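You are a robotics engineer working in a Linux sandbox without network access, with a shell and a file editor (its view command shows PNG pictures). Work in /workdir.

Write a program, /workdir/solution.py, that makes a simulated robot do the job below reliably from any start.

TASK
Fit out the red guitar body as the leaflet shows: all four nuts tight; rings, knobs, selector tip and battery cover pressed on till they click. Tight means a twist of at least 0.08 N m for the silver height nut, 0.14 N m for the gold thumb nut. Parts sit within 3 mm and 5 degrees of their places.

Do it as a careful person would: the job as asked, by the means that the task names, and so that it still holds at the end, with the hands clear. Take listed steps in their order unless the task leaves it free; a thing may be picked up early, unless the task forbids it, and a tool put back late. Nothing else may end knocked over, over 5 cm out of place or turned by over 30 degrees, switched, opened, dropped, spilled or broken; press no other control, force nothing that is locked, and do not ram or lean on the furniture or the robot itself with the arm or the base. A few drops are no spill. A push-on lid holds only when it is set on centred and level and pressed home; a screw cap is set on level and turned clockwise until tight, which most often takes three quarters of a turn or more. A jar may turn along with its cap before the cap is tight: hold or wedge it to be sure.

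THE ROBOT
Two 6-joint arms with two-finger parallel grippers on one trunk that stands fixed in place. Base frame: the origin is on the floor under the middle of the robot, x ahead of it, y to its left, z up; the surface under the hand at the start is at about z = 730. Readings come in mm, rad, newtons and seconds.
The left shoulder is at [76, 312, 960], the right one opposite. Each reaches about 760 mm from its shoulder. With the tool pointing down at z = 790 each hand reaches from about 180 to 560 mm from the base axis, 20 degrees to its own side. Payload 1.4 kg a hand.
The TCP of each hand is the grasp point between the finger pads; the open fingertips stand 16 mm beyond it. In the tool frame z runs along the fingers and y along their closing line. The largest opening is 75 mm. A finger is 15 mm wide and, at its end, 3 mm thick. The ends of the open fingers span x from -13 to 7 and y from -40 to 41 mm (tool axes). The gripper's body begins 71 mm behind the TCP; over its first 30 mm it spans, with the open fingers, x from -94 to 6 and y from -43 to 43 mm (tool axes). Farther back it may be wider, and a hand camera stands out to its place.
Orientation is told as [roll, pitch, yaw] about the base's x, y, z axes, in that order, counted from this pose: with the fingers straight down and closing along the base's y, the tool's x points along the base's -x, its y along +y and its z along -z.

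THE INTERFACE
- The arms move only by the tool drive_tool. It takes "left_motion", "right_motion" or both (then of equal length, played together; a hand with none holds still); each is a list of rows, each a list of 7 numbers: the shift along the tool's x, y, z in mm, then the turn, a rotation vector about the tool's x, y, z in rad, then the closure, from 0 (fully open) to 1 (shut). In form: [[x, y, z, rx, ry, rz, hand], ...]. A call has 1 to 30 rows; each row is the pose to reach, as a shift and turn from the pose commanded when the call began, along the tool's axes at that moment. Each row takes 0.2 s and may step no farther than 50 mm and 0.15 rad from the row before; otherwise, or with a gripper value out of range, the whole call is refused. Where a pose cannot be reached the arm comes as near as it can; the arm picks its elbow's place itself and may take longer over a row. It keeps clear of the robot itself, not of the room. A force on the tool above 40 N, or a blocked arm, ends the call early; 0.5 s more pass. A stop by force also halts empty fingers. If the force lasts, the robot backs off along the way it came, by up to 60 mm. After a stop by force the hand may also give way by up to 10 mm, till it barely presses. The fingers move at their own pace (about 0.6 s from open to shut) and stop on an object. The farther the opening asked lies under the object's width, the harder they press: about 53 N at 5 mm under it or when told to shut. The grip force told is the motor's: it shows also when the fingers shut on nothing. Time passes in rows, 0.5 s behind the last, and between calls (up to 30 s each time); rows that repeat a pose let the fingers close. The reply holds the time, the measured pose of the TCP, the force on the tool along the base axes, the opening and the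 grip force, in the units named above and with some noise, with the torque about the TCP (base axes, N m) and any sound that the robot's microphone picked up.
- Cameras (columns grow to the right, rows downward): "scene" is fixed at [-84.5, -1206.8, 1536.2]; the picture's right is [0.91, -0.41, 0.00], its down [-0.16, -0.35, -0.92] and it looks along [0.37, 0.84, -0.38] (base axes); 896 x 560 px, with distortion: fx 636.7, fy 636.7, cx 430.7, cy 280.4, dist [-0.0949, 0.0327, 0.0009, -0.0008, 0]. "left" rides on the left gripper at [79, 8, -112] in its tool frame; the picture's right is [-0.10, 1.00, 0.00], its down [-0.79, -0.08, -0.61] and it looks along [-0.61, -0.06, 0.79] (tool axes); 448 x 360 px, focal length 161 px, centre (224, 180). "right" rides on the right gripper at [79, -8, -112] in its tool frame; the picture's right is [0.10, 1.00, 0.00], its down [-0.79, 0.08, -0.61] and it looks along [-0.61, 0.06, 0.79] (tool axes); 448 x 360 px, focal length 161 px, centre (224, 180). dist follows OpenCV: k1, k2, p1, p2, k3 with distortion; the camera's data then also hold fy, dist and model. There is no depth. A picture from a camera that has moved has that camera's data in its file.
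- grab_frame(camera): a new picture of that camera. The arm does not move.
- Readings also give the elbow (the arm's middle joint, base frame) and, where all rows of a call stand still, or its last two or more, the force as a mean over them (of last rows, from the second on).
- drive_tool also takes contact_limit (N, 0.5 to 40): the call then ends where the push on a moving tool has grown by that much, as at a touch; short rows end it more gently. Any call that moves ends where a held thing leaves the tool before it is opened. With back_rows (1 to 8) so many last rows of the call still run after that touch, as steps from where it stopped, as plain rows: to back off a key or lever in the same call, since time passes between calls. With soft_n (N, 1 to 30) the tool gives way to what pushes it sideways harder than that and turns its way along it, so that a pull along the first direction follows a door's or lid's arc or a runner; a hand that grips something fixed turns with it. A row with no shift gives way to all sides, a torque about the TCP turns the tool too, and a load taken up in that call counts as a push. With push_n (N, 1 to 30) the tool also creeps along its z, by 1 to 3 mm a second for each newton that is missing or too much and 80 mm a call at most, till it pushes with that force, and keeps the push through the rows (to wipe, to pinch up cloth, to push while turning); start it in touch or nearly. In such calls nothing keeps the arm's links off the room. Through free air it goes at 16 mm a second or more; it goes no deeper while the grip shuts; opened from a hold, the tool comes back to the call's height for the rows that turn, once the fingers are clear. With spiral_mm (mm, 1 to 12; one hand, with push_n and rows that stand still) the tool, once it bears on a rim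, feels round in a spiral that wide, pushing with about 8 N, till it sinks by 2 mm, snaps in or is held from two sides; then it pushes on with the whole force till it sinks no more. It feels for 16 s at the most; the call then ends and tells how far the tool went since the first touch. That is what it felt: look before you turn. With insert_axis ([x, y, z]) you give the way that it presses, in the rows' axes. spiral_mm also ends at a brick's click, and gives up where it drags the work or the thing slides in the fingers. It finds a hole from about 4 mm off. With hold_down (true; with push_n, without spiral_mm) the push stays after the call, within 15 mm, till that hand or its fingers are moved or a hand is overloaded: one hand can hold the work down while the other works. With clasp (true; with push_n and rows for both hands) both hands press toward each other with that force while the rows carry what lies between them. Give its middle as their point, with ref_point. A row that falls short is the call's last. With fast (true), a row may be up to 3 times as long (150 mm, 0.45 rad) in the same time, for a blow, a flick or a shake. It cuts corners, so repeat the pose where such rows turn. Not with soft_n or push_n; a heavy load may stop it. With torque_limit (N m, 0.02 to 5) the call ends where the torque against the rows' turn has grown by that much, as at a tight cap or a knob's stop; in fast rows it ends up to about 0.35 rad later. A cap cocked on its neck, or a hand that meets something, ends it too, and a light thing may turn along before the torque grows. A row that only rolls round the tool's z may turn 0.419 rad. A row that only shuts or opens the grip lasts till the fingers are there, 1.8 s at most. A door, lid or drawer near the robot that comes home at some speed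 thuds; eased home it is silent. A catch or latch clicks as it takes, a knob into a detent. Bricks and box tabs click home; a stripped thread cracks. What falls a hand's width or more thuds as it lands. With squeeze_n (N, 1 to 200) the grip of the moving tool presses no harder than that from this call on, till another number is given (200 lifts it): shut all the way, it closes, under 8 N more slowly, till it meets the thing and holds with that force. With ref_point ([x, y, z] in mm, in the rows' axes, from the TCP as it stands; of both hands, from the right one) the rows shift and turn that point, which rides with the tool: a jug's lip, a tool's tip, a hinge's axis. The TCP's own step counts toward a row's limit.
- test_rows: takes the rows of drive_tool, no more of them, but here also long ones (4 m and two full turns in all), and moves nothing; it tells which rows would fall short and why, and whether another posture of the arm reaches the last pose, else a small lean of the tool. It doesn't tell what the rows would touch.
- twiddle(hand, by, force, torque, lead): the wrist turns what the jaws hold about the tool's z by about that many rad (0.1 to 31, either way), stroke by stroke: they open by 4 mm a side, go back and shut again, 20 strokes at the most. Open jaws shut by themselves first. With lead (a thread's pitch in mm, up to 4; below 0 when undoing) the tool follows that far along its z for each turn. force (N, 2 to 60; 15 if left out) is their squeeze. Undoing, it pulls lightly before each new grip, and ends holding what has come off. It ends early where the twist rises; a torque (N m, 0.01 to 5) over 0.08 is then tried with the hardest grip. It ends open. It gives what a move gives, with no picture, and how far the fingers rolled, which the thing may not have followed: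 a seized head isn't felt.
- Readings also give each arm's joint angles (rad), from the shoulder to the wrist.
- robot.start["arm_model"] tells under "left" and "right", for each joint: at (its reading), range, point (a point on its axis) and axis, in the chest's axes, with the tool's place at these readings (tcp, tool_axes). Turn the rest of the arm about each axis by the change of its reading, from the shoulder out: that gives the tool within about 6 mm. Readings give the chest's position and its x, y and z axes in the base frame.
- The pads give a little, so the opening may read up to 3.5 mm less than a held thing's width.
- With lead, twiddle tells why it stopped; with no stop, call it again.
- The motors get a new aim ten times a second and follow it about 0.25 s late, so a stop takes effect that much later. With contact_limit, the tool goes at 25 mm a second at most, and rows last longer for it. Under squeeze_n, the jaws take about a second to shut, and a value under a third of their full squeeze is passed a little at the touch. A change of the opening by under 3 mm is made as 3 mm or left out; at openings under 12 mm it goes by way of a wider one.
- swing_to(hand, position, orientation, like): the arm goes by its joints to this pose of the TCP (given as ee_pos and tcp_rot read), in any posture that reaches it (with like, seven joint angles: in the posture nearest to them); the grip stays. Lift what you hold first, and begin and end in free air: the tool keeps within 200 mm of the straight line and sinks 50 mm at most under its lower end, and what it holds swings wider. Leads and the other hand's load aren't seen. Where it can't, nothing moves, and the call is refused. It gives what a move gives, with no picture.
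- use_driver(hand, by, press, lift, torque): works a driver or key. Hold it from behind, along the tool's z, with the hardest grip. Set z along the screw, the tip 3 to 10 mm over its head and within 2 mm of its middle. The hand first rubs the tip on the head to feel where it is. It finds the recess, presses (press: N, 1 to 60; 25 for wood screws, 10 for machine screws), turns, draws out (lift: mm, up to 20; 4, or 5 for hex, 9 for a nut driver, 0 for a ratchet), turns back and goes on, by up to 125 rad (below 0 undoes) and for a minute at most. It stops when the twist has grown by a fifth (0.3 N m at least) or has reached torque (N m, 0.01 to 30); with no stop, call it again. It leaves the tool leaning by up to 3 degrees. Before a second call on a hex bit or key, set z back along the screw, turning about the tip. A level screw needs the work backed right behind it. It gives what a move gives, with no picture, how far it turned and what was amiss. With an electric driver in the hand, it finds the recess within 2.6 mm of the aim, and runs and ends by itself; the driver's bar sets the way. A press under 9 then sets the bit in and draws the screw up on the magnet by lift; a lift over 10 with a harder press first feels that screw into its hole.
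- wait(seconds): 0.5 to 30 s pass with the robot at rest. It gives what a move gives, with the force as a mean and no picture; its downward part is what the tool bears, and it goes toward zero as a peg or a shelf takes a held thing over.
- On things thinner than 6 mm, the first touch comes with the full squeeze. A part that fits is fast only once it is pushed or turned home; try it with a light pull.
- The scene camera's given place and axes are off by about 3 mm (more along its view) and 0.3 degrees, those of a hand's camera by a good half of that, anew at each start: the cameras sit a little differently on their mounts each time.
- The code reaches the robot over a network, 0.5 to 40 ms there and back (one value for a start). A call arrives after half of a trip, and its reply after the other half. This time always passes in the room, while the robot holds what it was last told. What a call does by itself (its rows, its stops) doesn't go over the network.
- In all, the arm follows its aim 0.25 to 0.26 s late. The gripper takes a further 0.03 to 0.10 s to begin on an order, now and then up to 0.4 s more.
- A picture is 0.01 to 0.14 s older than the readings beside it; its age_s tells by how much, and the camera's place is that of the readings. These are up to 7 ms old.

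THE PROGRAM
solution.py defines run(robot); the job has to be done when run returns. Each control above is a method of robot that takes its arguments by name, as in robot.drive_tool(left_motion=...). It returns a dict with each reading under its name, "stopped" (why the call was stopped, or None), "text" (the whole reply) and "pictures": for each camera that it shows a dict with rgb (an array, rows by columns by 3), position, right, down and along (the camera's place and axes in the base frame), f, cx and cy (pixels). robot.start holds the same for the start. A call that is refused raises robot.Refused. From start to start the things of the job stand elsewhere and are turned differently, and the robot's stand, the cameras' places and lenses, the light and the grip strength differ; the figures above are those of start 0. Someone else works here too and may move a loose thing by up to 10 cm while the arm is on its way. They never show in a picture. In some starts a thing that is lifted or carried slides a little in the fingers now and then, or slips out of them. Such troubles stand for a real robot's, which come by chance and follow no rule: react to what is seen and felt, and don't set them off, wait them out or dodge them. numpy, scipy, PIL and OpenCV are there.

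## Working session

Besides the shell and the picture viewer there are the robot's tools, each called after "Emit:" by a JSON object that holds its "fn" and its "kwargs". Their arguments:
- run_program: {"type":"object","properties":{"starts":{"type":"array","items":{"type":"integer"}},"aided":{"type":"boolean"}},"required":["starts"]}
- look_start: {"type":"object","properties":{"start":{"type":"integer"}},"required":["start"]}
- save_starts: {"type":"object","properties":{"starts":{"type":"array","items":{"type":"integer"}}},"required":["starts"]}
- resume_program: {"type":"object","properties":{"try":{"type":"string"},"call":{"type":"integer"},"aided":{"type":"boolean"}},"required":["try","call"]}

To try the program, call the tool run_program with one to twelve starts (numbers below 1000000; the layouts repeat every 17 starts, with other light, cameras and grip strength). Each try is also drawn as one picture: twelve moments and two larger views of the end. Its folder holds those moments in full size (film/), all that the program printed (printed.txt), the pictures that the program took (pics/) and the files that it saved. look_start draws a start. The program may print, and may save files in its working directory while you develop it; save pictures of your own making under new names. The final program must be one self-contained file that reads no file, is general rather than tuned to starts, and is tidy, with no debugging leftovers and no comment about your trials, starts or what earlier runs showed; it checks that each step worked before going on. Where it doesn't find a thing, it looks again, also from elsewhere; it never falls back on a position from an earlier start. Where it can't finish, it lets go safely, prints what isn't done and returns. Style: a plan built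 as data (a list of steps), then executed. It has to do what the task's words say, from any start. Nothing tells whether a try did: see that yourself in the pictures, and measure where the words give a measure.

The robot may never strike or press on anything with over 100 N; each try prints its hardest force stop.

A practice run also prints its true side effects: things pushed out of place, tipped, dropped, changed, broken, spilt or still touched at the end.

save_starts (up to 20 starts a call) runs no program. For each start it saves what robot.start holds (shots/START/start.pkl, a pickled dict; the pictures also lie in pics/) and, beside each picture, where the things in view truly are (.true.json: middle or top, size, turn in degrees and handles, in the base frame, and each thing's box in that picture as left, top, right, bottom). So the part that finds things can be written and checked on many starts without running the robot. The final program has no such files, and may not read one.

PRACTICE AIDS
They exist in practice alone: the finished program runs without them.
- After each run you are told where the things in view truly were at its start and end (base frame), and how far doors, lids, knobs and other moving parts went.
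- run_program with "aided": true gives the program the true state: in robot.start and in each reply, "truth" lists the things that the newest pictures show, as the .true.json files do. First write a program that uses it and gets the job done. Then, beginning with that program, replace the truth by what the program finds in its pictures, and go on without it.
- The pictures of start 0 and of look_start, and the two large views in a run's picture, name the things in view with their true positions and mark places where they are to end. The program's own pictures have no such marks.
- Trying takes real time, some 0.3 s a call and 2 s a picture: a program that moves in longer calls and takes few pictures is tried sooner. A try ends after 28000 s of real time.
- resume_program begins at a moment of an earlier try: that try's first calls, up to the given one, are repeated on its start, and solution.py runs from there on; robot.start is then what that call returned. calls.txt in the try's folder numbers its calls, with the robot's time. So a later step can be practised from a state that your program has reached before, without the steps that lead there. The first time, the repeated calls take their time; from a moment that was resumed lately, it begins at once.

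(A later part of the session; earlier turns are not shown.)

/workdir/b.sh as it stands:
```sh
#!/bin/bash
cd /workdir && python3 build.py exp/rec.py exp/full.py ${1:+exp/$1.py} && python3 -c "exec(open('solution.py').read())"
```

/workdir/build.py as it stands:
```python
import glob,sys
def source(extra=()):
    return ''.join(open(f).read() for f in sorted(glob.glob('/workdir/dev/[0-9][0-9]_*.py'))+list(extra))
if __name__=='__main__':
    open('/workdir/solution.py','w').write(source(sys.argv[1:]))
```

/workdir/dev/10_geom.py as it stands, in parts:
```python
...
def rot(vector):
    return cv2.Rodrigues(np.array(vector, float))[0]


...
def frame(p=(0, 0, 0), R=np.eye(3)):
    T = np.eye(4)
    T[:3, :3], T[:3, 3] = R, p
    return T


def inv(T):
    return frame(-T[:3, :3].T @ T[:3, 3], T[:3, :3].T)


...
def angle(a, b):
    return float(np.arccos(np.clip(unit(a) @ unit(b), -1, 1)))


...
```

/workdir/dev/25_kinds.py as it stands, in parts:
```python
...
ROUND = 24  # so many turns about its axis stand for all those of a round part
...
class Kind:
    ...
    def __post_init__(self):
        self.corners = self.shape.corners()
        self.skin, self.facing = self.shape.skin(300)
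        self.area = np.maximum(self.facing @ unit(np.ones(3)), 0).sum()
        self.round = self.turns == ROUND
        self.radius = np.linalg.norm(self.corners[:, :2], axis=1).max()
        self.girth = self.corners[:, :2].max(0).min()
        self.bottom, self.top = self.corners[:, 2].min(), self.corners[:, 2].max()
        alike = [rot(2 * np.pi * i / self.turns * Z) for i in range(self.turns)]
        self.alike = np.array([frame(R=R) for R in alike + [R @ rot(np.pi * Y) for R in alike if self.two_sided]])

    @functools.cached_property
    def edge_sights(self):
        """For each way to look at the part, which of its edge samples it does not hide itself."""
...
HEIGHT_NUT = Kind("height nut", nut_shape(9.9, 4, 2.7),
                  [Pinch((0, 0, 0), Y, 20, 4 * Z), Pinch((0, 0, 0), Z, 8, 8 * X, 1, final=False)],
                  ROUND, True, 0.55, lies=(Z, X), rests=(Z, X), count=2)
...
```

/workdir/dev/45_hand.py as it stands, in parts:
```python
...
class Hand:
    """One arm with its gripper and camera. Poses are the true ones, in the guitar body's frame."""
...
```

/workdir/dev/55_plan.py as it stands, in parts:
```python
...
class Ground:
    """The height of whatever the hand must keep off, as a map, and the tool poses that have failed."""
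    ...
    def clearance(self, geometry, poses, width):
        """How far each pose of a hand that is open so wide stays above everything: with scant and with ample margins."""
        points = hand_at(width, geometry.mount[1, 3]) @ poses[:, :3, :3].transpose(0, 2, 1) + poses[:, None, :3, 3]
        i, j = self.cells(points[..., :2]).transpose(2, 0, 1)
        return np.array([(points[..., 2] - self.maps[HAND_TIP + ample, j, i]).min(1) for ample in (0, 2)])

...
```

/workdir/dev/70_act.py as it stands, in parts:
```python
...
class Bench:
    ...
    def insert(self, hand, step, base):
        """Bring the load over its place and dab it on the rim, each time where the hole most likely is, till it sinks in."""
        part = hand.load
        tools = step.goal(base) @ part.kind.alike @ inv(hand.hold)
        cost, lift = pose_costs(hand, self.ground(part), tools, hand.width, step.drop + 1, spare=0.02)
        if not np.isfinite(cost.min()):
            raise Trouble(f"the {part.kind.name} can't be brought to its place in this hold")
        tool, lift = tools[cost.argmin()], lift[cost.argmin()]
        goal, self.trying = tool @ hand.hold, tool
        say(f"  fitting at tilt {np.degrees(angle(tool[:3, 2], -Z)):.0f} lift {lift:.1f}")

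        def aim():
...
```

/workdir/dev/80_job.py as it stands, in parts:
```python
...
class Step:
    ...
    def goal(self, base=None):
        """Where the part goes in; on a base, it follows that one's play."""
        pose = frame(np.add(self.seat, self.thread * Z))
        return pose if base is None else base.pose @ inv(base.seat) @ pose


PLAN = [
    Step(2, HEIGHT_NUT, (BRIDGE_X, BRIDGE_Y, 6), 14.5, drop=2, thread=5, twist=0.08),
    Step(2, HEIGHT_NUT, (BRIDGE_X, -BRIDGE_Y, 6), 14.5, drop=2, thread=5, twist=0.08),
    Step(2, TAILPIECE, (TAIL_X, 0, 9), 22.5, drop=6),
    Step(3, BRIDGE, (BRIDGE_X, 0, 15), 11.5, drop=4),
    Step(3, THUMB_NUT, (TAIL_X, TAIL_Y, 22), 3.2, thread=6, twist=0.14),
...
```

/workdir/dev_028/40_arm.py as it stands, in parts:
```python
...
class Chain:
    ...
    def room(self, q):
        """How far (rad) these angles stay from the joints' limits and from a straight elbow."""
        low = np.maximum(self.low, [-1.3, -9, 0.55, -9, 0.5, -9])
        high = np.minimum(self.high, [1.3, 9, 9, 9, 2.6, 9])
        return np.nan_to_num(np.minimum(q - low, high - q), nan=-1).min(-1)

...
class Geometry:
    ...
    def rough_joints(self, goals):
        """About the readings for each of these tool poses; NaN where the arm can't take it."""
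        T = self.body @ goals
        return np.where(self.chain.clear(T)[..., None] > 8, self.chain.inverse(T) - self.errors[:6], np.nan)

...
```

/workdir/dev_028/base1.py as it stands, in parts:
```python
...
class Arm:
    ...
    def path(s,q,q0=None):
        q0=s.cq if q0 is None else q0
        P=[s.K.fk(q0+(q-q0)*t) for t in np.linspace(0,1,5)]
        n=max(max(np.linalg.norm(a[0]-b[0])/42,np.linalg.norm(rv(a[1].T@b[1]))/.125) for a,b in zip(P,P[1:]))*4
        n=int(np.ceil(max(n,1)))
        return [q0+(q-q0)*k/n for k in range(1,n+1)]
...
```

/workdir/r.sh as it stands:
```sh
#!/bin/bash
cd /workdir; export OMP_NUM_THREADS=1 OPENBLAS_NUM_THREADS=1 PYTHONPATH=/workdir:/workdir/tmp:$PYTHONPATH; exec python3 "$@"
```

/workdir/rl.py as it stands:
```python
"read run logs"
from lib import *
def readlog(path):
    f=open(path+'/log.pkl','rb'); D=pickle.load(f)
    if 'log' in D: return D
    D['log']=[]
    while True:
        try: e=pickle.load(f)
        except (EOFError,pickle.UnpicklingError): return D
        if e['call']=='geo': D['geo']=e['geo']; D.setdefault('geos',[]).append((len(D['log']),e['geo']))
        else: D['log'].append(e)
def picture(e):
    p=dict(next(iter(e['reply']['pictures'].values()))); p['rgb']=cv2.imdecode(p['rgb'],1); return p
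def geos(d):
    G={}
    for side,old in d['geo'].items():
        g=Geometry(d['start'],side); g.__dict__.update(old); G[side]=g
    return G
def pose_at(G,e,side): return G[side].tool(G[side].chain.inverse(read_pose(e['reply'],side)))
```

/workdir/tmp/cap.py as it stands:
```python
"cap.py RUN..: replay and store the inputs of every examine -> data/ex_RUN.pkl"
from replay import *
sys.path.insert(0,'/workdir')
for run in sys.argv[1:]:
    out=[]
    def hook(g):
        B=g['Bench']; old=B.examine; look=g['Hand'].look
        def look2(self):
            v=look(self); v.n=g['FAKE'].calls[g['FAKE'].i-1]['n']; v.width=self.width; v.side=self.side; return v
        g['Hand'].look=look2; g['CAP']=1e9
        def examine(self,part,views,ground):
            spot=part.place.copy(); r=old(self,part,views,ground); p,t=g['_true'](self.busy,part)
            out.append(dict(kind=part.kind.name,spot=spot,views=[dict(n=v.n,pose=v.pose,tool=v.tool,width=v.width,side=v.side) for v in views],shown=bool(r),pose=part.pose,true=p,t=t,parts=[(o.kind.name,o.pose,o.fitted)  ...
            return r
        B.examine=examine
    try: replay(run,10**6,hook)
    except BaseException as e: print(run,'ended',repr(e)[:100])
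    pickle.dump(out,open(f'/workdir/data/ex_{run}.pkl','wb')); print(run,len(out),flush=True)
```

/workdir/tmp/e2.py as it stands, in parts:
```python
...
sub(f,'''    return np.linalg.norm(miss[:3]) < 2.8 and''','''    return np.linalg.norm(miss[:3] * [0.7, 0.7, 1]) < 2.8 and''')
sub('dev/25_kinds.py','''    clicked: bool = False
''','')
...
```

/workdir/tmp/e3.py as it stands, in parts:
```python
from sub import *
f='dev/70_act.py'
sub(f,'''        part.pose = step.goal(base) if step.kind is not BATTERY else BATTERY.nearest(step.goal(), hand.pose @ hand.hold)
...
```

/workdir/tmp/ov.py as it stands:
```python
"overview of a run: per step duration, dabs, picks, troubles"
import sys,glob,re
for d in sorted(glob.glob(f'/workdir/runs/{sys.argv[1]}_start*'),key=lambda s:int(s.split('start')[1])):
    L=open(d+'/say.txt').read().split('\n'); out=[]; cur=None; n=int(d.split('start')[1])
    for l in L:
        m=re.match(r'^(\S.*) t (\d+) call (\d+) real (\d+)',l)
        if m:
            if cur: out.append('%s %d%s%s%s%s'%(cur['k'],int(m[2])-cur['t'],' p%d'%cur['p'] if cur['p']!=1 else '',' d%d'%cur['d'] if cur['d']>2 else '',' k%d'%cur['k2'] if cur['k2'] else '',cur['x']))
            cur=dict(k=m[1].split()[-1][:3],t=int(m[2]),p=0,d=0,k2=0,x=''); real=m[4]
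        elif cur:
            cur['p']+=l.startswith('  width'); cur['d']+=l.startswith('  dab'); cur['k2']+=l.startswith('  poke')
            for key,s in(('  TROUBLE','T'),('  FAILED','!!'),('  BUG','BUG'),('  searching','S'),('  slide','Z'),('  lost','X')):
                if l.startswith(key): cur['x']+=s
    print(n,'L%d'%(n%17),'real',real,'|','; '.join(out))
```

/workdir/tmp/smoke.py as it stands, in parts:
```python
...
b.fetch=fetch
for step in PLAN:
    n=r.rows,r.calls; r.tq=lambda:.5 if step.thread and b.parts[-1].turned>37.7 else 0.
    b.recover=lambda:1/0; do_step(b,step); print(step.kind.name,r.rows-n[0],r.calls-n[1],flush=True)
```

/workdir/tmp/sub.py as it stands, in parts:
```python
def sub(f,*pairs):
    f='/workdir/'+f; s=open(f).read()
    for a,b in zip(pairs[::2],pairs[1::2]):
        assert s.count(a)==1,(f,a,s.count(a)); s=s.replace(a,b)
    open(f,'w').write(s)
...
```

```bash
cd /workdir && cat > tmp/t1.py <<'E'
from rl import *
d=readlog('/workdir/runs/029_start125'); 
e=next(e for e in d['log'] if e.get('tag')=='load')
class R: start=d['start']
h=Hand(R,'left'); h.geometry.__dict__.update(d['geos'][1][1]['left']); hold=inv(e['view']@inv(h.geometry.mount))@e['pose']
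step=PLAN[0]; tools=step.goal()@HEIGHT_NUT.alike@inv(hold); g=Ground([])
q=np.array([h.geometry.rough_joints(frame(z*Z)@tools) for z in (0,30)]); slack=h.chain.room(q).min(0)
for i in np.argsort(-slack)[:8]: print(i,slack[i].round(3),q[0,i],q[1,i,2].round(2),'cant %.2f tilt %.0f'%(abs(tools[i,2,1]),np.degrees(angle(tools[i,:3,2],-Z))),g.clearance(h.geometry,tools[i:i+1],18.2+9).ravel())
print(hold)
E
./r.sh tmp/t1.py
```

```text
19 -0.011 [0.37 1.12 0.89 0.97 1.3  2.07] 0.83 cant 0.00 tilt 15 [7.91 7.91]
3 -0.012 [ 0.66  1.24  0.65  1.14  1.79 -1.86] 0.54 cant 0.00 tilt 15 [7.91 7.91]
2 -0.084 [ 0.64  1.07  0.99  0.9   1.76 -2.14] 0.93 cant 0.00 tilt 15 [7.91 7.91]
20 -0.302 [0.4  1.   1.13 0.8  1.34 2.36] 1.08 cant 0.00 tilt 15 [7.91 7.91]
1 -0.376 [ 0.61  0.97  1.19  0.75  1.71 -2.44] 1.14 cant 0.00 tilt 15 [7.91 7.91]
21 -0.597 [0.43 0.93 1.27 0.68 1.41 2.66] 1.23 cant 0.00 tilt 15 [7.91 7.91]
0 -0.673 [ 0.57  0.91  1.31  0.65  1.64 -2.73] 1.26 cant 0.00 tilt 15 [7.91 7.91]
22 -0.895 [0.48 0.89 1.35 0.61 1.48 2.95] 1.3 cant 0.00 tilt 15 [7.91 7.91]
[[ 0.17  0.95  0.26 -4.14]
 [ 0.98 -0.17  0.   -0.29]
 [ 0.05  0.26 -0.97 14.54]
 [ 0.    0.    0.    1.  ]]
```

```bash
cd /workdir && python3 - <<'E'
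import sys; sys.path.insert(0,'tmp')
from sub import *
sub('dev/25_kinds.py','''if self.two_sided]])
''','''if self.two_sided]])
        spins = np.linspace(0, 2 * np.pi / ROUND, 4, endpoint=False) if self.round else [0]
        self.placings = np.vstack([frame(R=rot(spin * Z)) @ self.alike for spin in spins])
''')
sub('dev/70_act.py','step.goal(base) @ part.kind.alike @ inv(hand.hold)','step.goal(base) @ part.kind.placings @ inv(hand.hold)')
s=open('tmp/smoke.py').read().replace('for step in PLAN:\n','PLAN[4].entry=PLAN[5].entry=7\nfor step in PLAN[3:]:\n'); open('tmp/smoke.py','w').write(s)
E
time ./r.sh tmp/smoke.py 2>&1 | tail -22
```

```text
bridge 135 16
thumb nut 1417 173
thumb nut 1255 139
silver pickup 99 13
black pickup 96 13
ring 108 15
ring 108 15
battery 98 13
selector 106 13
control plate 118 14
battery cover 115 15
selector tip 118 15
knob 105 15
knob 99 15
real	0m29.003s
user	0m18.532s
sys	0m0.336s
```

```bash
cd /workdir && ./b.sh && rm -rf runs/029_start1{19,20,21,24,26,27,28,29,31}/pics; df -h . | tail -1
```

```text
/dev/vda        252G  7.8G   74G  10% /
```

Emit:
{"fn": "run_program", "kwargs": {"starts": [119,120,121,122,124,125,126,127,128,129,130,131], "aided": true}}

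```text
start 119: the program ran to its end; ended at 3200 s after 1419 calls; force stops 0; side effects: none; picture: runs/030_start119/film.png
truly, at the start (base frame, mm): black guitar pickup middle [332.0, 353.0, 755.0], turned -177.0 degrees; silver guitar pickup middle [409.0, 438.0, 743.0], turned 92.0 degrees; silver guitar bridge middle [599.0, 220.0, 747.0], turned -90.0 degrees; gold tailpiece middle [346.0, -18.0, 748.0], turned -7.0 degrees; silver control plate middle [375.0, -382.0, 758.0], turned 134.0 degrees; pickup selector middle [353.0, -203.0, 763.0], turned -30.0 degrees; blue preamp battery middle [486.0, -418.0, 750.0], turned -76.0 degrees; cream pickup ring middle [628.0, 413.0, 746.0], turned 149.0 degrees; cream pickup ring middle [658.0, 287.0, 747.0], turned 76.0 degrees; silver height nut middle [518.0, 433.0, 734.0], turned 175.0 degrees; gold thumb nut middle [522.0, 346.0, 748.0], turned -32.0 degrees; silver height nut middle [387.0, 263.0, 746.0], turned -177.0 degrees; gold thumb nut middle [351.0, 221.0, 748.0], turned 82.0 degrees; black control knob middle [541.0, -206.0, 750.0], turned 105.0 degrees; black control knob middle [637.0, -293.0, 750.0], turned -141.0 degrees; orange selector tip middle [439.0, -293.0, 748.0], turned 162.0 degrees
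truly, at the end (base frame, mm): black guitar pickup middle [515.0, -54.0, 777.0], turned 89.0 degrees; silver guitar pickup middle [517.0, 21.0, 777.0], turned 88.0 degrees; silver guitar bridge middle [519.0, 72.0, 793.0], turned -92.0 degrees; gold tailpiece middle [519.0, 120.0, 787.0], turned 88.0 degrees; silver control plate middle [435.0, 87.0, 780.0], turned -91.0 degrees; pickup selector middle [436.0, -72.0, 783.0], turned -21.0 degrees; blue preamp battery middle [607.0, 78.0, 764.0], turned 89.0 degrees; cream pickup ring middle [517.0, 21.0, 782.0], turned 88.0 degrees; cream pickup ring middle [515.0, -55.0, 782.0], turned 89.0 degrees; silver height nut middle [555.0, 71.0, 784.0], turned 83.0 degrees; gold thumb nut middle [561.0, 118.0, 800.0], turned -69.0 degrees; silver height nut middle [481.0, 73.0, 784.0], turned 9.0 degrees; gold thumb nut middle [479.0, 120.0, 800.0], turned 10.0 degrees; black control knob middle [434.0, 59.0, 793.0], turned -4.0 degrees; black control knob middle [435.0, 115.0, 793.0], turned -96.0 degrees; orange selector tip middle [436.0, -72.0, 801.0], turned -95.0 degrees
The guitar is fitted out.

start 120: the program ran to its end; ended at 3441 s after 1533 calls; force stops 0; side effects: none; picture: runs/030_start120/film.png
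truly, at the start (base frame, mm): black guitar pickup middle [387.0, 88.0, 755.0], turned -69.0 degrees; silver guitar pickup middle [536.0, 245.0, 755.0], turned -90.0 degrees; silver guitar bridge middle [472.0, 364.0, 747.0], turned -13.0 degrees; gold tailpiece middle [467.0, 236.0, 748.0], turned -173.0 degrees; silver control plate middle [650.0, -394.0, 758.0], turned 47.0 degrees; pickup selector middle [724.0, -306.0, 751.0], turned 132.0 degrees; blue preamp battery middle [564.0, -319.0, 750.0], turned -15.0 degrees; cream pickup ring middle [716.0, 362.0, 743.0], turned 112.0 degrees; cream pickup ring middle [649.0, 245.0, 746.0], turned -90.0 degrees; silver height nut middle [619.0, 326.0, 746.0], turned 2.0 degrees; gold thumb nut middle [371.0, 172.0, 741.0], turned -163.0 degrees; silver height nut middle [371.0, 250.0, 734.0], turned -74.0 degrees; gold thumb nut middle [403.0, 323.0, 748.0], turned -104.0 degrees; black control knob middle [396.0, -443.0, 750.0], turned 161.0 degrees; black control knob middle [400.0, -129.0, 750.0], turned 28.0 degrees; orange selector tip middle [349.0, -351.0, 736.0], turned 113.0 degrees
truly, at the end (base frame, mm): black guitar pickup middle [566.0, -106.0, 777.0], turned -88.0 degrees; silver guitar pickup middle [564.0, -29.0, 777.0], turned -89.0 degrees; silver guitar bridge middle [563.0, 22.0, 793.0], turned -89.0 degrees; gold tailpiece middle [563.0, 68.0, 787.0], turned -89.0 degrees; silver control plate middle [479.0, 32.0, 780.0], turned 91.0 degrees; pickup selector middle [488.0, -126.0, 783.0], turned 154.0 degrees; blue preamp battery middle [651.0, 33.0, 764.0], turned 91.0 degrees; cream pickup ring middle [565.0, -30.0, 782.0], turned 91.0 degrees; cream pickup ring middle [566.0, -106.0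, 782.0], turned -88.0 degrees; silver height nut middle [600.0, 22.0, 784.0], turned -19.0 degrees; gold thumb nut middle [603.0, 69.0, 800.0], turned -100.0 degrees; gold thumb nut middle [521.0, 67.0, 800.0], turned 42.0 degrees; black control knob middle [479.0, 60.0, 793.0], turned -136.0 degrees; black control knob middle [480.0, 4.0, 793.0], turned 29.0 degrees; black battery cover middle [651.0, 32.0, 783.0], turned 91.0 degrees
The guitar is fitted out.

start 121: the program ran to its end; ended at 3863 s after 1751 calls; force stops 0; side effects: none; picture: runs/030_start121/film.png
truly, at the start (base frame, mm): black guitar pickup middle [544.0, 452.0, 755.0], turned 59.0 degrees; silver guitar pickup middle [455.0, 427.0, 755.0], turned -26.0 degrees; silver guitar bridge middle [677.0, 251.0, 747.0], turned -69.0 degrees; gold tailpiece middle [536.0, 272.0, 748.0], turned -90.0 degrees; silver control plate middle [713.0, -279.0, 755.0], turned -177.0 degrees; pickup selector middle [516.0, -334.0, 763.0], turned 160.0 degrees; blue preamp battery middle [371.0, -173.0, 746.0], turned -112.0 degrees; cream pickup ring middle [644.0, 447.0, 746.0], turned -153.0 degrees; cream pickup ring middle [604.0, 339.0, 746.0], turned -103.0 degrees; silver height nut middle [359.0, 433.0, 734.0], turned 29.0 degrees; gold thumb nut middle [368.0, 176.0, 740.0], turned 86.0 degrees; gold thumb nut middle [366.0, 339.0, 740.0], turned -86.0 degrees; black control knob middle [402.0, 113.0, 750.0], turned 131.0 degrees; black control knob middle [547.0, -238.0, 750.0], turned -28.0 degrees; orange selector tip middle [430.0, -206.0, 748.0], turned 58.0 degrees; black battery cover middle [413.0, -337.0, 751.0], turned -63.0 degrees
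truly, at the end (base frame, mm): black guitar pickup middle [565.0, -3.0, 777.0], turned 90.0 degrees; silver guitar pickup middle [566.0, 73.0, 777.0], turned -90.0 degrees; silver guitar bridge middle [564.0, 124.0, 793.0], turned -89.0 degrees; gold tailpiece middle [564.0, 171.0, 787.0], turned -91.0 degrees; silver control plate middle [481.0, 140.0, 780.0], turned -90.0 degrees; pickup selector middle [487.0, -22.0, 783.0], turned 171.0 degrees; cream pickup ring middle [565.0, 73.0, 782.0], turned -89.0 degrees; cream pickup ring middle [566.0, -3.0, 782.0], turned -90.0 degrees; silver height nut middle [528.0, 124.0, 784.0], turned 129.0 degrees; gold thumb nut middle [524.0, 171.0, 800.0], turned 132.0 degrees; silver height nut middle [602.0, 124.0, 784.0], turned -129.0 degrees; gold thumb nut middle [606.0, 171.0, 800.0], turned -24.0 degrees; black control knob middle [481.0, 112.0, 793.0], turned -74.0 degrees; black control knob middle [481.0, 168.0, 793.0], turned 11.0 degrees; orange selector tip middle [487.0, -22.0, 801.0], turned -175.0 degrees; black battery cover middle [653.0, 133.0, 783.0], turned 90.0 degrees
The guitar is fitted out.

start 122: the program ran to its end; ended at 6179 s after 3335 calls; force stops 0; side effects: none; picture: runs/030_start122/film.png
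truly, at the start (base frame, mm): black guitar pickup middle [508.0, 421.0, 754.0], turned 25.0 degrees; silver guitar pickup middle [495.0, 287.0, 755.0], turned 169.0 degrees; silver guitar bridge middle [599.0, 220.0, 747.0], turned -90.0 degrees; gold tailpiece middle [332.0, 183.0, 748.0], turned -161.0 degrees; silver control plate middle [680.0, -289.0, 754.0], turned -25.0 degrees; pickup selector middle [554.0, -284.0, 763.0], turned 1.0 degrees; blue preamp battery middle [617.0, -225.0, 750.0], turned -49.0 degrees; cream pickup ring middle [668.0, 384.0, 745.0], turned -115.0 degrees; cream pickup ring middle [599.0, 295.0, 746.0], turned -90.0 degrees; silver height nut middle [383.0, 403.0, 746.0], turned -70.0 degrees; gold thumb nut middle [314.0, 267.0, 740.0], turned -84.0 degrees; silver height nut middle [368.0, 296.0, 746.0], turned 31.0 degrees; gold thumb nut middle [435.0, 240.0, 748.0], turned 96.0 degrees; black control knob middle [499.0, -212.0, 750.0], turned -70.0 degrees; black control knob middle [339.0, -291.0, 750.0], turned -179.0 degrees; orange selector tip middle [604.0, -388.0, 748.0], turned -28.0 degrees
truly, at the end (base frame, mm): black guitar pickup middle [516.0, -58.0, 777.0], turned 89.0 degrees; silver guitar pickup middle [518.0, 19.0, 777.0], turned 88.0 degrees; silver guitar bridge middle [519.0, 70.0, 793.0], turned -91.0 degrees; gold tailpiece middle [520.0, 116.0, 787.0], turned -92.0 degrees; silver control plate middle [438.0, 86.0, 780.0], turned -92.0 degrees; pickup selector middle [438.0, -73.0, 783.0], turned 30.0 degrees; blue preamp battery middle [608.0, 77.0, 764.0], turned 89.0 degrees; cream pickup ring middle [519.0, 18.0, 782.0], turned -92.0 degrees; cream pickup ring middle [517.0, -57.0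, 782.0], turned -91.0 degrees; silver height nut middle [557.0, 69.0, 784.0], turned -121.0 degrees; gold thumb nut middle [481.0, 117.0, 800.0], turned 51.0 degrees; gold thumb nut middle [562.0, 115.0, 800.0], turned -162.0 degrees; black control knob middle [499.0, -212.0, 750.0], turned -70.0 degrees; orange selector tip middle [604.0, -388.0, 748.0], turned -28.0 degrees; black battery cover middle [608.0, 76.0, 783.0], turned -91.0 degrees; black power lead middle [710.0, -391.0, 733.0]
FAILED thumb nut
TIME UP

start 124: the program ran to its end; ended at 3262 s after 1489 calls; force stops 0; side effects: none; picture: runs/030_start124/film.png
truly, at the start (base frame, mm): black guitar pickup middle [455.0, 432.0, 751.0], turned 158.0 degrees; silver guitar pickup middle [562.0, 293.0, 755.0], turned -88.0 degrees; silver guitar bridge middle [599.0, 220.0, 747.0], turned -90.0 degrees; gold tailpiece middle [420.0, 211.0, 748.0], turned 71.0 degrees; silver control plate middle [639.0, -251.0, 758.0], turned 17.0 degrees; pickup selector middle [627.0, -418.0, 763.0], turned -157.0 degrees; blue preamp battery middle [373.0, -375.0, 750.0], turned 53.0 degrees; cream pickup ring middle [605.0, 425.0, 743.0], turned -82.0 degrees; cream pickup ring middle [678.0, 293.0, 747.0], turned -61.0 degrees; silver height nut middle [395.0, 269.0, 746.0], turned -89.0 degrees; gold thumb nut middle [311.0, 209.0, 736.0], turned -11.0 degrees; silver height nut middle [347.0, 280.0, 746.0], turned -33.0 degrees; gold thumb nut middle [313.0, 353.0, 740.0], turned -74.0 degrees; black control knob middle [428.0, -230.0, 750.0], turned -136.0 degrees; black control knob middle [437.0, -330.0, 750.0], turned -24.0 degrees; orange selector tip middle [482.0, -375.0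, 748.0], turned 75.0 degrees
truly, at the end (base frame, mm): black guitar pickup middle [515.0, -55.0, 777.0], turned -90.0 degrees; silver guitar pickup middle [517.0, 22.0, 777.0], turned -90.0 degrees; silver guitar bridge middle [517.0, 73.0, 793.0], turned -91.0 degrees; gold tailpiece middle [516.0, 120.0, 787.0], turned 89.0 degrees; silver control plate middle [433.0, 86.0, 780.0], turned 90.0 degrees; blue preamp battery middle [605.0, 81.0, 764.0], turned 89.0 degrees; cream pickup ring middle [516.0, -54.0, 782.0], turned -90.0 degrees; cream pickup ring middle [516.0, 22.0, 782.0], turned -90.0 degrees; silver height nut middle [554.0, 73.0, 784.0], turned -111.0 degrees; gold thumb nut middle [558.0, 119.0, 800.0], turned -67.0 degrees; gold thumb nut middle [476.0, 120.0, 800.0], turned 9.0 degrees; black control knob middle [433.0, 114.0, 793.0], turned 30.0 degrees; black control knob middle [433.0, 58.0, 793.0], turned 17.0 degrees; black battery cover middle [605.0, 81.0, 783.0], turned 90.0 degrees
The guitar is fitted out.

start 125: the program ran to its end; ended at 3126 s after 1434 calls; force stops 0; side effects: none; picture: runs/030_start125/film.png
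truly, at the start (base frame, mm): black guitar pickup middle [483.0, 253.0, 755.0], turned 89.0 degrees; silver guitar pickup middle [364.0, 387.0, 749.0], turned -80.0 degrees; silver guitar bridge middle [471.0, 330.0, 747.0], turned 55.0 degrees; gold tailpiece middle [319.0, -93.0, 745.0], turned 162.0 degrees; silver control plate middle [675.0, -368.0, 754.0], turned -167.0 degrees; pickup selector middle [467.0, -364.0, 763.0], turned 36.0 degrees; blue preamp battery middle [544.0, -354.0, 750.0], turned 104.0 degrees; cream pickup ring middle [671.0, 342.0, 743.0], turned 69.0 degrees; cream pickup ring middle [642.0, 240.0, 746.0], turned -115.0 degrees; silver height nut middle [409.0, 147.0, 746.0], turned -85.0 degrees; gold thumb nut middle [352.0, 110.0, 748.0], turned -155.0 degrees; silver height nut middle [345.0, 318.0, 746.0], turned -169.0 degrees; gold thumb nut middle [344.0, 274.0, 748.0], turned -50.0 degrees; black control knob middle [413.0, -271.0, 750.0], turned 20.0 degrees; black control knob middle [622.0, -263.0, 750.0], turned 67.0 degrees; orange selector tip middle [467.0, -435.0, 748.0], turned 89.0 degrees
truly, at the end (base frame, mm): black guitar pickup middle [515.0, -103.0, 777.0], turned 89.0 degrees; silver guitar pickup middle [515.0, -26.0, 777.0], turned -91.0 degrees; silver guitar bridge middle [515.0, 25.0, 793.0], turned 90.0 degrees; gold tailpiece middle [516.0, 72.0, 787.0], turned 89.0 degrees; silver control plate middle [431.0, 37.0, 780.0], turned -90.0 degrees; pickup selector middle [438.0, -121.0, 783.0], turned 75.0 degrees; blue preamp battery middle [602.0, 33.0, 764.0], turned 91.0 degrees; cream pickup ring middle [515.0, -102.0, 782.0], turned 89.0 degrees; cream pickup ring middle [515.0, -26.0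, 782.0], turned -91.0 degrees; silver height nut middle [478.0, 25.0, 784.0], turned -93.0 degrees; gold thumb nut middle [556.0, 72.0, 800.0], turned 170.0 degrees; silver height nut middle [552.0, 25.0, 784.0], turned 150.0 degrees; gold thumb nut middle [474.0, 72.0, 800.0], turned 36.0 degrees; black control knob middle [431.0, 9.0, 793.0], turned 53.0 degrees; black control knob middle [431.0, 65.0, 793.0], turned 106.0 degrees; orange selector tip middle [438.0, -121.0, 801.0], turned -15.0 degrees
The guitar is fitted out.

start 126: the program ran to its end; ended at 6250 s after 2723 calls; force stops 0; side effects: guitar knob0 is still touched; picture: runs/030_start126/film.png
truly, at the start (base frame, mm): black guitar pickup middle [554.0, 408.0, 755.0], turned -172.0 degrees; silver guitar pickup middle [462.0, 446.0, 749.0], turned 90.0 degrees; silver guitar bridge middle [411.0, 151.0, 747.0], turned 175.0 degrees; gold tailpiece middle [371.0, 245.0, 736.0], turned 0.0 degrees; silver control plate middle [483.0, -437.0, 754.0], turned 42.0 degrees; pickup selector middle [584.0, -324.0, 763.0], turned -161.0 degrees; blue preamp battery middle [421.0, -239.0, 750.0], turned 176.0 degrees; cream pickup ring middle [630.0, 412.0, 746.0], turned -159.0 degrees; cream pickup ring middle [701.0, 289.0, 747.0], turned 75.0 degrees; silver height nut middle [677.0, 202.0, 746.0], turned 154.0 degrees; gold thumb nut middle [588.0, 220.0, 748.0], turned -108.0 degrees; silver height nut middle [420.0, 304.0, 746.0], turned -147.0 degrees; gold thumb nut middle [366.0, 337.0, 740.0], turned -81.0 degrees; black control knob middle [722.0, -256.0, 740.0], turned -104.0 degrees; black control knob middle [534.0, -345.0, 750.0], turned 89.0 degrees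; orange selector tip middle [406.0, -184.0, 748.0], turned 63.0 degrees
truly, at the end (base frame, mm): black guitar pickup middle [565.0, -57.0, 777.0], turned 88.0 degrees; silver guitar pickup middle [566.0, 20.0, 777.0], turned -91.0 degrees; silver guitar bridge middle [567.0, 70.0, 793.0], turned -90.0 degrees; gold tailpiece middle [568.0, 117.0, 787.0], turned 88.0 degrees; silver control plate middle [484.0, 84.0, 780.0], turned -92.0 degrees; pickup selector middle [488.0, -75.0, 783.0], turned -121.0 degrees; cream pickup ring middle [565.0, -57.0, 782.0], turned 88.0 degrees; cream pickup ring middle [567.0, 19.0, 782.0], turned 89.0 degrees; silver height nut middle [530.0, 71.0, 784.0], turned 130.0 degrees; gold thumb nut middle [609.0, 116.0, 800.0], turned 180.0 degrees; gold thumb nut middle [527.0, 118.0, 800.0], turned -171.0 degrees; black control knob middle [487.0, 115.0, 805.0], turned 84.0 degrees; black control knob middle [483.0, 56.0, 793.0], turned 164.0 degrees; orange selector tip middle [488.0, -75.0, 801.0], turned -44.0 degrees; black battery cover middle [655.0, 78.0, 783.0], turned -92.0 degrees; red travel guitar body middle [567.0, -11.0, 773.0], turned -91.0 degrees
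TIME UP

start 127: the program ran to its end; ended at 3469 s after 1492 calls; force stops 0; side effects: none; picture: runs/030_start127/film.png
truly, at the start (base frame, mm): black guitar pickup middle [520.0, 479.0, 751.0], turned 122.0 degrees; silver guitar pickup middle [536.0, 345.0, 755.0], turned -90.0 degrees; silver guitar bridge middle [649.0, 270.0, 747.0], turned -90.0 degrees; gold tailpiece middle [441.0, 244.0, 748.0], turned -86.0 degrees; silver control plate middle [687.0, -295.0, 758.0], turned -122.0 degrees; pickup selector middle [399.0, -171.0, 763.0], turned -154.0 degrees; blue preamp battery middle [394.0, -302.0, 750.0], turned -24.0 degrees; cream pickup ring middle [682.0, 462.0, 746.0], turned -57.0 degrees; cream pickup ring middle [436.0, 399.0, 746.0], turned -9.0 degrees; silver height nut middle [441.0, 285.0, 746.0], turned -158.0 degrees; gold thumb nut middle [369.0, 331.0, 736.0], turned 30.0 degrees; silver height nut middle [374.0, 443.0, 740.0], turned 30.0 degrees; gold thumb nut middle [362.0, 214.0, 736.0], turned 178.0 degrees; black control knob middle [469.0, -355.0, 750.0], turned 3.0 degrees; orange selector tip middle [568.0, -284.0, 748.0], turned 152.0 degrees; black battery cover middle [608.0, -194.0, 751.0], turned -159.0 degrees
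truly, at the end (base frame, mm): black guitar pickup middle [566.0, -8.0, 777.0], turned 89.0 degrees; silver guitar pickup middle [567.0, 68.0, 777.0], turned -92.0 degrees; silver guitar bridge middle [568.0, 119.0, 793.0], turned -91.0 degrees; gold tailpiece middle [569.0, 166.0, 787.0], turned -92.0 degrees; silver control plate middle [485.0, 137.0, 780.0], turned -91.0 degrees; pickup selector middle [487.0, -25.0, 783.0], turned -139.0 degrees; cream pickup ring middle [568.0, 68.0, 782.0], turned -92.0 degrees; cream pickup ring middle [566.0, -8.0, 782.0], turned -91.0 degrees; silver height nut middle [606.0, 118.0, 784.0], turned -175.0 degrees; gold thumb nut middle [470.0, 386.0, 752.0], turned 143.0 degrees; silver height nut middle [532.0, 120.0, 784.0], turned -24.0 degrees; gold thumb nut middle [611.0, 165.0, 800.0], turned 87.0 degrees; black control knob middle [486.0, 165.0, 793.0], turned -62.0 degrees; black control knob middle [485.0, 109.0, 793.0], turned 170.0 degrees; orange selector tip middle [487.0, -25.0, 801.0], turned 174.0 degrees; black battery cover middle [657.0, 126.0, 783.0], turned -91.0 degrees
FAILED thumb nut
The guitar is fitted out.

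start 128: the program ran to its end; ended at 5626 s after 2929 calls; force stops 0; side effects: none; picture: runs/030_start128/film.png
truly, at the start (base frame, mm): black guitar pickup middle [436.0, 425.0, 755.0], turned -90.0 degrees; silver guitar pickup middle [439.0, 356.0, 755.0], turned -123.0 degrees; silver guitar bridge middle [505.0, 451.0, 747.0], turned -16.0 degrees; gold tailpiece middle [295.0, 455.0, 748.0], turned 21.0 degrees; silver control plate middle [615.0, -261.0, 754.0], turned 120.0 degrees; pickup selector middle [579.0, -341.0, 763.0], turned 171.0 degrees; blue preamp battery middle [455.0, -304.0, 750.0], turned 83.0 degrees; cream pickup ring middle [629.0, 475.0, 742.0], turned -103.0 degrees; cream pickup ring middle [604.0, 371.0, 747.0], turned -128.0 degrees; silver height nut middle [282.0, 169.0, 746.0], turned -36.0 degrees; gold thumb nut middle [263.0, 77.0, 740.0], turned -82.0 degrees; silver height nut middle [435.0, 273.0, 746.0], turned -15.0 degrees; gold thumb nut middle [623.0, 240.0, 736.0], turned 94.0 degrees; black control knob middle [337.0, -161.0, 750.0], turned 9.0 degrees; black control knob middle [492.0, -206.0, 750.0], turned 88.0 degrees; orange selector tip middle [455.0, -225.0, 748.0], turned 124.0 degrees
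truly, at the end (base frame, mm): black guitar pickup middle [466.0, -6.0, 777.0], turned -91.0 degrees; silver guitar pickup middle [467.0, 70.0, 777.0], turned -91.0 degrees; silver guitar bridge middle [468.0, 121.0, 793.0], turned -91.0 degrees; gold tailpiece middle [468.0, 168.0, 787.0], turned 88.0 degrees; silver control plate middle [385.0, 135.0, 780.0], turned 89.0 degrees; pickup selector middle [387.0, -25.0, 783.0], turned -136.0 degrees; cream pickup ring middle [467.0, -7.0, 782.0], turned -91.0 degrees; cream pickup ring middle [468.0, 69.0, 782.0], turned -91.0 degrees; silver height nut middle [505.0, 120.0, 784.0], turned 119.0 degrees; gold thumb nut middle [428.0, 167.0, 800.0], turned -56.0 degrees; silver height nut middle [431.0, 121.0, 784.0], turned -32.0 degrees; gold thumb nut middle [510.0, 167.0, 800.0], turned 63.0 degrees; black control knob middle [385.0, 163.0, 793.0], turned 48.0 degrees; black control knob middle [384.0, 107.0, 793.0], turned -94.0 degrees; orange selector tip middle [387.0, -25.0, 801.0], turned 164.0 degrees; black battery cover middle [557.0, 128.0, 783.0], turned 89.0 degrees
FAILED thumb nut
The guitar is fitted out.

start 129: the program ran to its end; ended at 5489 s after 2388 calls; force stops 0; side effects: none; picture: runs/030_start129/film.png
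truly, at the start (base frame, mm): black guitar pickup middle [559.0, 250.0, 755.0], turned -2.0 degrees; silver guitar pickup middle [522.0, 180.0, 755.0], turned 87.0 degrees; silver guitar bridge middle [658.0, 129.0, 747.0], turned 89.0 degrees; gold tailpiece middle [389.0, 155.0, 748.0], turned -25.0 degrees; silver control plate middle [543.0, -543.0, 754.0], turned -148.0 degrees; pickup selector middle [444.0, -473.0, 763.0], turned -42.0 degrees; blue preamp battery middle [390.0, -342.0, 750.0], turned -14.0 degrees; cream pickup ring middle [700.0, 330.0, 742.0], turned -11.0 degrees; cream pickup ring middle [649.0, 195.0, 746.0], turned -90.0 degrees; silver height nut middle [563.0, 111.0, 746.0], turned -86.0 degrees; gold thumb nut middle [383.0, 274.0, 748.0], turned -19.0 degrees; silver height nut middle [436.0, 322.0, 740.0], turned -11.0 degrees; gold thumb nut middle [407.0, 65.0, 748.0], turned -10.0 degrees; black control knob middle [705.0, -367.0, 750.0], turned -32.0 degrees; black control knob middle [567.0, -423.0, 750.0], turned 134.0 degrees; orange selector tip middle [402.0, -236.0, 748.0], turned 68.0 degrees
truly, at the end (base frame, mm): black guitar pickup middle [565.0, -157.0, 777.0], turned -91.0 degrees; silver guitar pickup middle [567.0, -81.0, 777.0], turned -91.0 degrees; silver guitar bridge middle [568.0, -28.0, 793.0], turned 89.0 degrees; gold tailpiece middle [569.0, 19.0, 787.0], turned -91.0 degrees; silver control plate middle [485.0, -14.0, 780.0], turned -91.0 degrees; pickup selector middle [487.0, -173.0, 783.0], turned 1.0 degrees; cream pickup ring middle [568.0, -80.0, 782.0], turned -91.0 degrees; cream pickup ring middle [566.0, -156.0, 782.0], turned -91.0 degrees; silver height nut middle [532.0, -28.0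, 784.0], turned -103.0 degrees; gold thumb nut middle [528.0, 19.0, 800.0], turned -105.0 degrees; silver height nut middle [606.0, -30.0, 784.0], turned -104.0 degrees; gold thumb nut middle [610.0, 17.0, 800.0], turned -31.0 degrees; black control knob middle [485.0, 14.0, 793.0], turned 180.0 degrees; orange selector tip middle [487.0, -173.0, 801.0], turned 175.0 degrees; black battery cover middle [657.0, -22.0, 783.0], turned 89.0 degrees
The guitar is fitted out.

start 130: the program ran to its end; ended at 3930 s after 1714 calls; force stops 0; side effects: none; picture: runs/030_start130/film.png
truly, at the start (base frame, mm): black guitar pickup middle [458.0, 269.0, 755.0], turned 174.0 degrees; silver guitar pickup middle [370.0, 135.0, 752.0], turned 17.0 degrees; silver guitar bridge middle [676.0, 155.0, 747.0], turned 69.0 degrees; gold tailpiece middle [530.0, 240.0, 748.0], turned 167.0 degrees; silver control plate middle [638.0, -480.0, 758.0], turned -21.0 degrees; pickup selector middle [400.0, -130.0, 763.0], turned 88.0 degrees; blue preamp battery middle [375.0, -276.0, 748.0], turned -150.0 degrees; cream pickup ring middle [440.0, 377.0, 743.0], turned 54.0 degrees; cream pickup ring middle [674.0, 231.0, 746.0], turned -80.0 degrees; silver height nut middle [537.0, 153.0, 746.0], turned -133.0 degrees; gold thumb nut middle [363.0, -41.0, 736.0], turned -118.0 degrees; silver height nut middle [394.0, 287.0, 746.0], turned -134.0 degrees; gold thumb nut middle [361.0, 58.0, 736.0], turned 95.0 degrees; black control knob middle [404.0, -62.0, 750.0], turned -98.0 degrees; black control knob middle [406.0, -358.0, 750.0], turned 82.0 degrees; orange selector tip middle [560.0, -319.0, 748.0], turned 75.0 degrees
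truly, at the end (base frame, mm): black guitar pickup middle [564.0, -107.0, 777.0], turned 89.0 degrees; silver guitar pickup middle [565.0, -31.0, 777.0], turned 91.0 degrees; silver guitar bridge middle [565.0, 21.0, 793.0], turned 90.0 degrees; gold tailpiece middle [566.0, 67.0, 787.0], turned 89.0 degrees; silver control plate middle [482.0, 34.0, 780.0], turned 89.0 degrees; pickup selector middle [486.0, -124.0, 783.0], turned 75.0 degrees; cream pickup ring middle [565.0, -31.0, 782.0], turned -89.0 degrees; cream pickup ring middle [565.0, -107.0, 782.0], turned -91.0 degrees; silver height nut middle [528.0, 20.0, 784.0], turned -7.0 degrees; gold thumb nut middle [525.0, 67.0, 800.0], turned -113.0 degrees; silver height nut middle [602.0, 20.0, 784.0], turned -161.0 degrees; gold thumb nut middle [607.0, 67.0, 800.0], turned 65.0 degrees; black control knob middle [482.0, 62.0, 793.0], turned -87.0 degrees; black control knob middle [481.0, 6.0, 793.0], turned -10.0 degrees; orange selector tip middle [486.0, -124.0, 801.0], turned 38.0 degrees; black battery cover middle [653.0, 29.0, 783.0], turned 90.0 degrees
The guitar is fitted out.

start 131: the program ran to its end; ended at 2797 s after 1277 calls; force stops 0; side effects: none; picture: runs/030_start131/film.png
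truly, at the start (base frame, mm): black guitar pickup middle [288.0, 274.0, 755.0], turned -114.0 degrees; silver guitar pickup middle [455.0, 396.0, 755.0], turned -5.0 degrees; silver guitar bridge middle [565.0, 223.0, 747.0], turned -102.0 degrees; gold tailpiece middle [436.0, 222.0, 748.0], turned -90.0 degrees; silver control plate middle [437.0, -341.0, 758.0], turned 99.0 degrees; pickup selector middle [263.0, 16.0, 751.0], turned -22.0 degrees; blue preamp battery middle [288.0, -114.0, 750.0], turned 21.0 degrees; cream pickup ring middle [592.0, 433.0, 741.0], turned 89.0 degrees; cream pickup ring middle [573.0, 286.0, 746.0], turned 93.0 degrees; silver height nut middle [401.0, 388.0, 746.0], turned -109.0 degrees; gold thumb nut middle [330.0, 367.0, 748.0], turned -114.0 degrees; silver height nut middle [296.0, 433.0, 734.0], turned -65.0 degrees; gold thumb nut middle [475.0, 316.0, 748.0], turned -63.0 degrees; black control knob middle [297.0, -396.0, 750.0], turned -10.0 degrees; black control knob middle [576.0, -395.0, 750.0], turned 77.0 degrees; orange selector tip middle [382.0, -231.0, 748.0], turned -114.0 degrees
truly, at the end (base frame, mm): black guitar pickup middle [465.0, -52.0, 777.0], turned -90.0 degrees; silver guitar pickup middle [465.0, 24.0, 777.0], turned -90.0 degrees; silver guitar bridge middle [466.0, 75.0, 793.0], turned -90.0 degrees; gold tailpiece middle [466.0, 122.0, 787.0], turned -90.0 degrees; silver control plate middle [382.0, 89.0, 780.0], turned -90.0 degrees; pickup selector middle [386.0, -71.0, 783.0], turned 147.0 degrees; cream pickup ring middle [465.0, -52.0, 782.0], turned 90.0 degrees; cream pickup ring middle [466.0, 24.0, 782.0], turned 90.0 degrees; silver height nut middle [503.0, 74.0,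 784.0], turned -144.0 degrees; gold thumb nut middle [425.0, 122.0, 800.0], turned 179.0 degrees; silver height nut middle [429.0, 75.0, 784.0], turned -93.0 degrees; gold thumb nut middle [507.0, 121.0, 800.0], turned -158.0 degrees; black control knob middle [382.0, 61.0, 793.0], turned 57.0 degrees; black control knob middle [382.0, 117.0, 793.0], turned -96.0 degrees; orange selector tip middle [386.0, -71.0, 801.0], turned -5.0 degrees; black battery cover middle [554.0, 83.0, 783.0], turned 89.0 degrees
The guitar is fitted out.
```

```bash
cd /workdir; cp -r dev dev_030; python3 tmp/ov.py 030; tail -qn1 runs/030*/say.txt | cut -c1-60; tail -2 tmp/net4.log; ps aux | grep -E "net.py|cap.py" | grep -v grep | wc -l
```

```text
119 L0 real 2247 | nut 558 d4; nut 412; tai 75; bri 108 p2TX; nut 481; nut 414; pic 73; pic 85; rin 82; rin 86; bat 133 p2; sel 55; pla 73; cov 158 p2; tip 104 p2; kno 92; kno 79
120 L1 real 2377 | nut 547; nut 472; tai 64; bri 59; nut 589 p2 d3; nut 433; pic 69; pic 82; rin 244 p2T; rin 113 p2; bat 124 p2; sel 79; pla 70; cov 106; tip 95 p2; kno 66; kno 97 d3
121 L2 real 2662 | nut 511; nut 386; tai 58; bri 55; nut 563 p2 d3; nut 924 p3 d28TT; pic 71; pic 94; rin 115 p2; rin 61; bat 126 p2; sel 112 d4; pla 127 p2; cov 150 p2; tip 103 p2; kno 120 p2; kno 157 d8
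122 L3 real 4200 | nut 468; nut 370; tai 64; bri 64; nut 531; nut 3638 p2TTTTT!!; pic 81; pic 144 p2; rin 107 p2; rin 61; bat 145 p2; sel 83; pla 125 p2; cov 133 p2; tip 35 p0
124 L5 real 2279 | nut 501 d3; nut 384 d4; tai 47; bri 67; nut 478 d3; nut 551 p2 d6; pic 63; pic 136 p2; rin 62; rin 130 p2; bat 121 p2; sel 104 p2T; pla 67; cov 123 p2; tip 172 p3; kno 70; kno 57
125 L6 real 2047 | nut 435; nut 360; tai 107 p2; bri 51; nut 460; nut 405; pic 151 p3; pic 93; rin 294 p3 d6T; rin 79; bat 64; sel 68; pla 117 p2; cov 100; tip 98 p2; kno 47; kno 67
126 L7 real 4203 | nut 602; nut 452; tai 155ZZ; bri 93; nut 540; nut 523 p2; pic 360 p2ZTT; pic 82; rin 206 d5; rin 131 p2; bat 122 p2; sel 62; pla 160 p2; cov 130 p2; tip 95 p2; kno 58; kno 2347 p7 d118TTTT
127 L8 real 2665 | nut 523; nut 499 p2; tai 54; bri 69; nut 579 p2 d3TX; nut 382 p5TTTTT!!; pic 68; pic 156 p2; rin 125 p2; rin 54; bat 135 p2; sel 53; pla 135 p2; cov 135 p2; tip 116 p2; kno 114 p2; kno 135 p2
128 L9 real 3761 | nut 369; nut 344; tai 49; bri 45; nut 373; nut 3288 p3 d26TTTTT!!; pic 67; pic 70; rin 116 p2; rin 50; bat 160 p3TX; sel 52; pla 133 p3TX; cov 111 p2; tip 90 p2; kno 100 d4; kno 78
129 L10 real 3670 | nut 555 p2; nut 467; tai 275 d12; bri 82; nut 2316 p5 d99TTTT; nut 470; pic 123 p2; pic 172 p2; rin 148 p2; rin 115 p2; bat 55; sel 60; pla 122 p2; cov 130 p2 d3; tip 84 p2; kno 111 p2; kno 72
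130 L11 real 2419 | nut 665; nut 504; tai 67; bri 87; nut 667; nut 529 d3; pic 116 p2; pic 151 p2; rin 145 p2; rin 112 p2; bat 136 p2; sel 51; pla 108; cov 195 p2; tip 113 p2; kno 65; kno 86
131 L12 real 1851 | nut 365; nut 369; tai 51; bri 50; nut 416; nut 386 d3; pic 59; pic 132 p2; rin 108 p2; rin 59; bat 87; sel 67; pla 119 p2; cov 126 p2; tip 104 p2; kno 74; kno 93 d3
end t 3200 call 1419 real 2247 cpu 186
end t 3441 call 1533 real 2377 cpu 248
end t 3863 call 1751 real 2662 cpu 270
end t 6179 call 3335 real 4200 cpu 188
end t 3262 call 1489 real 2279 cpu 218
end t 3126 call 1434 real 2047 cpu 160
end t 6250 call 2723 real 4203 cpu 416
end t 3469 call 1492 real 2665 cpu 460
end t 5626 call 2929 real 3761 cpu 204
end t 5489 call 2388 real 3670 cpu 393
end t 3930 call 1714 real 2419 cpu 195
end t 2797 call 1277 real 1851 cpu 161
35000 5106s loss 0.1998 up 0.107 [0.99 0.77 0.51 0.73 0.52 0.88 0.85 0.79 0.84 0.73 0.73 0.74 0.25 0.66]
40000 5511s loss 0.1955 up 0.136 [0.99 0.83 0.62 0.85 0.66 0.87 0.88 0.78 0.87 0.76 0.71 0.69 0.37 0.69]
1
```

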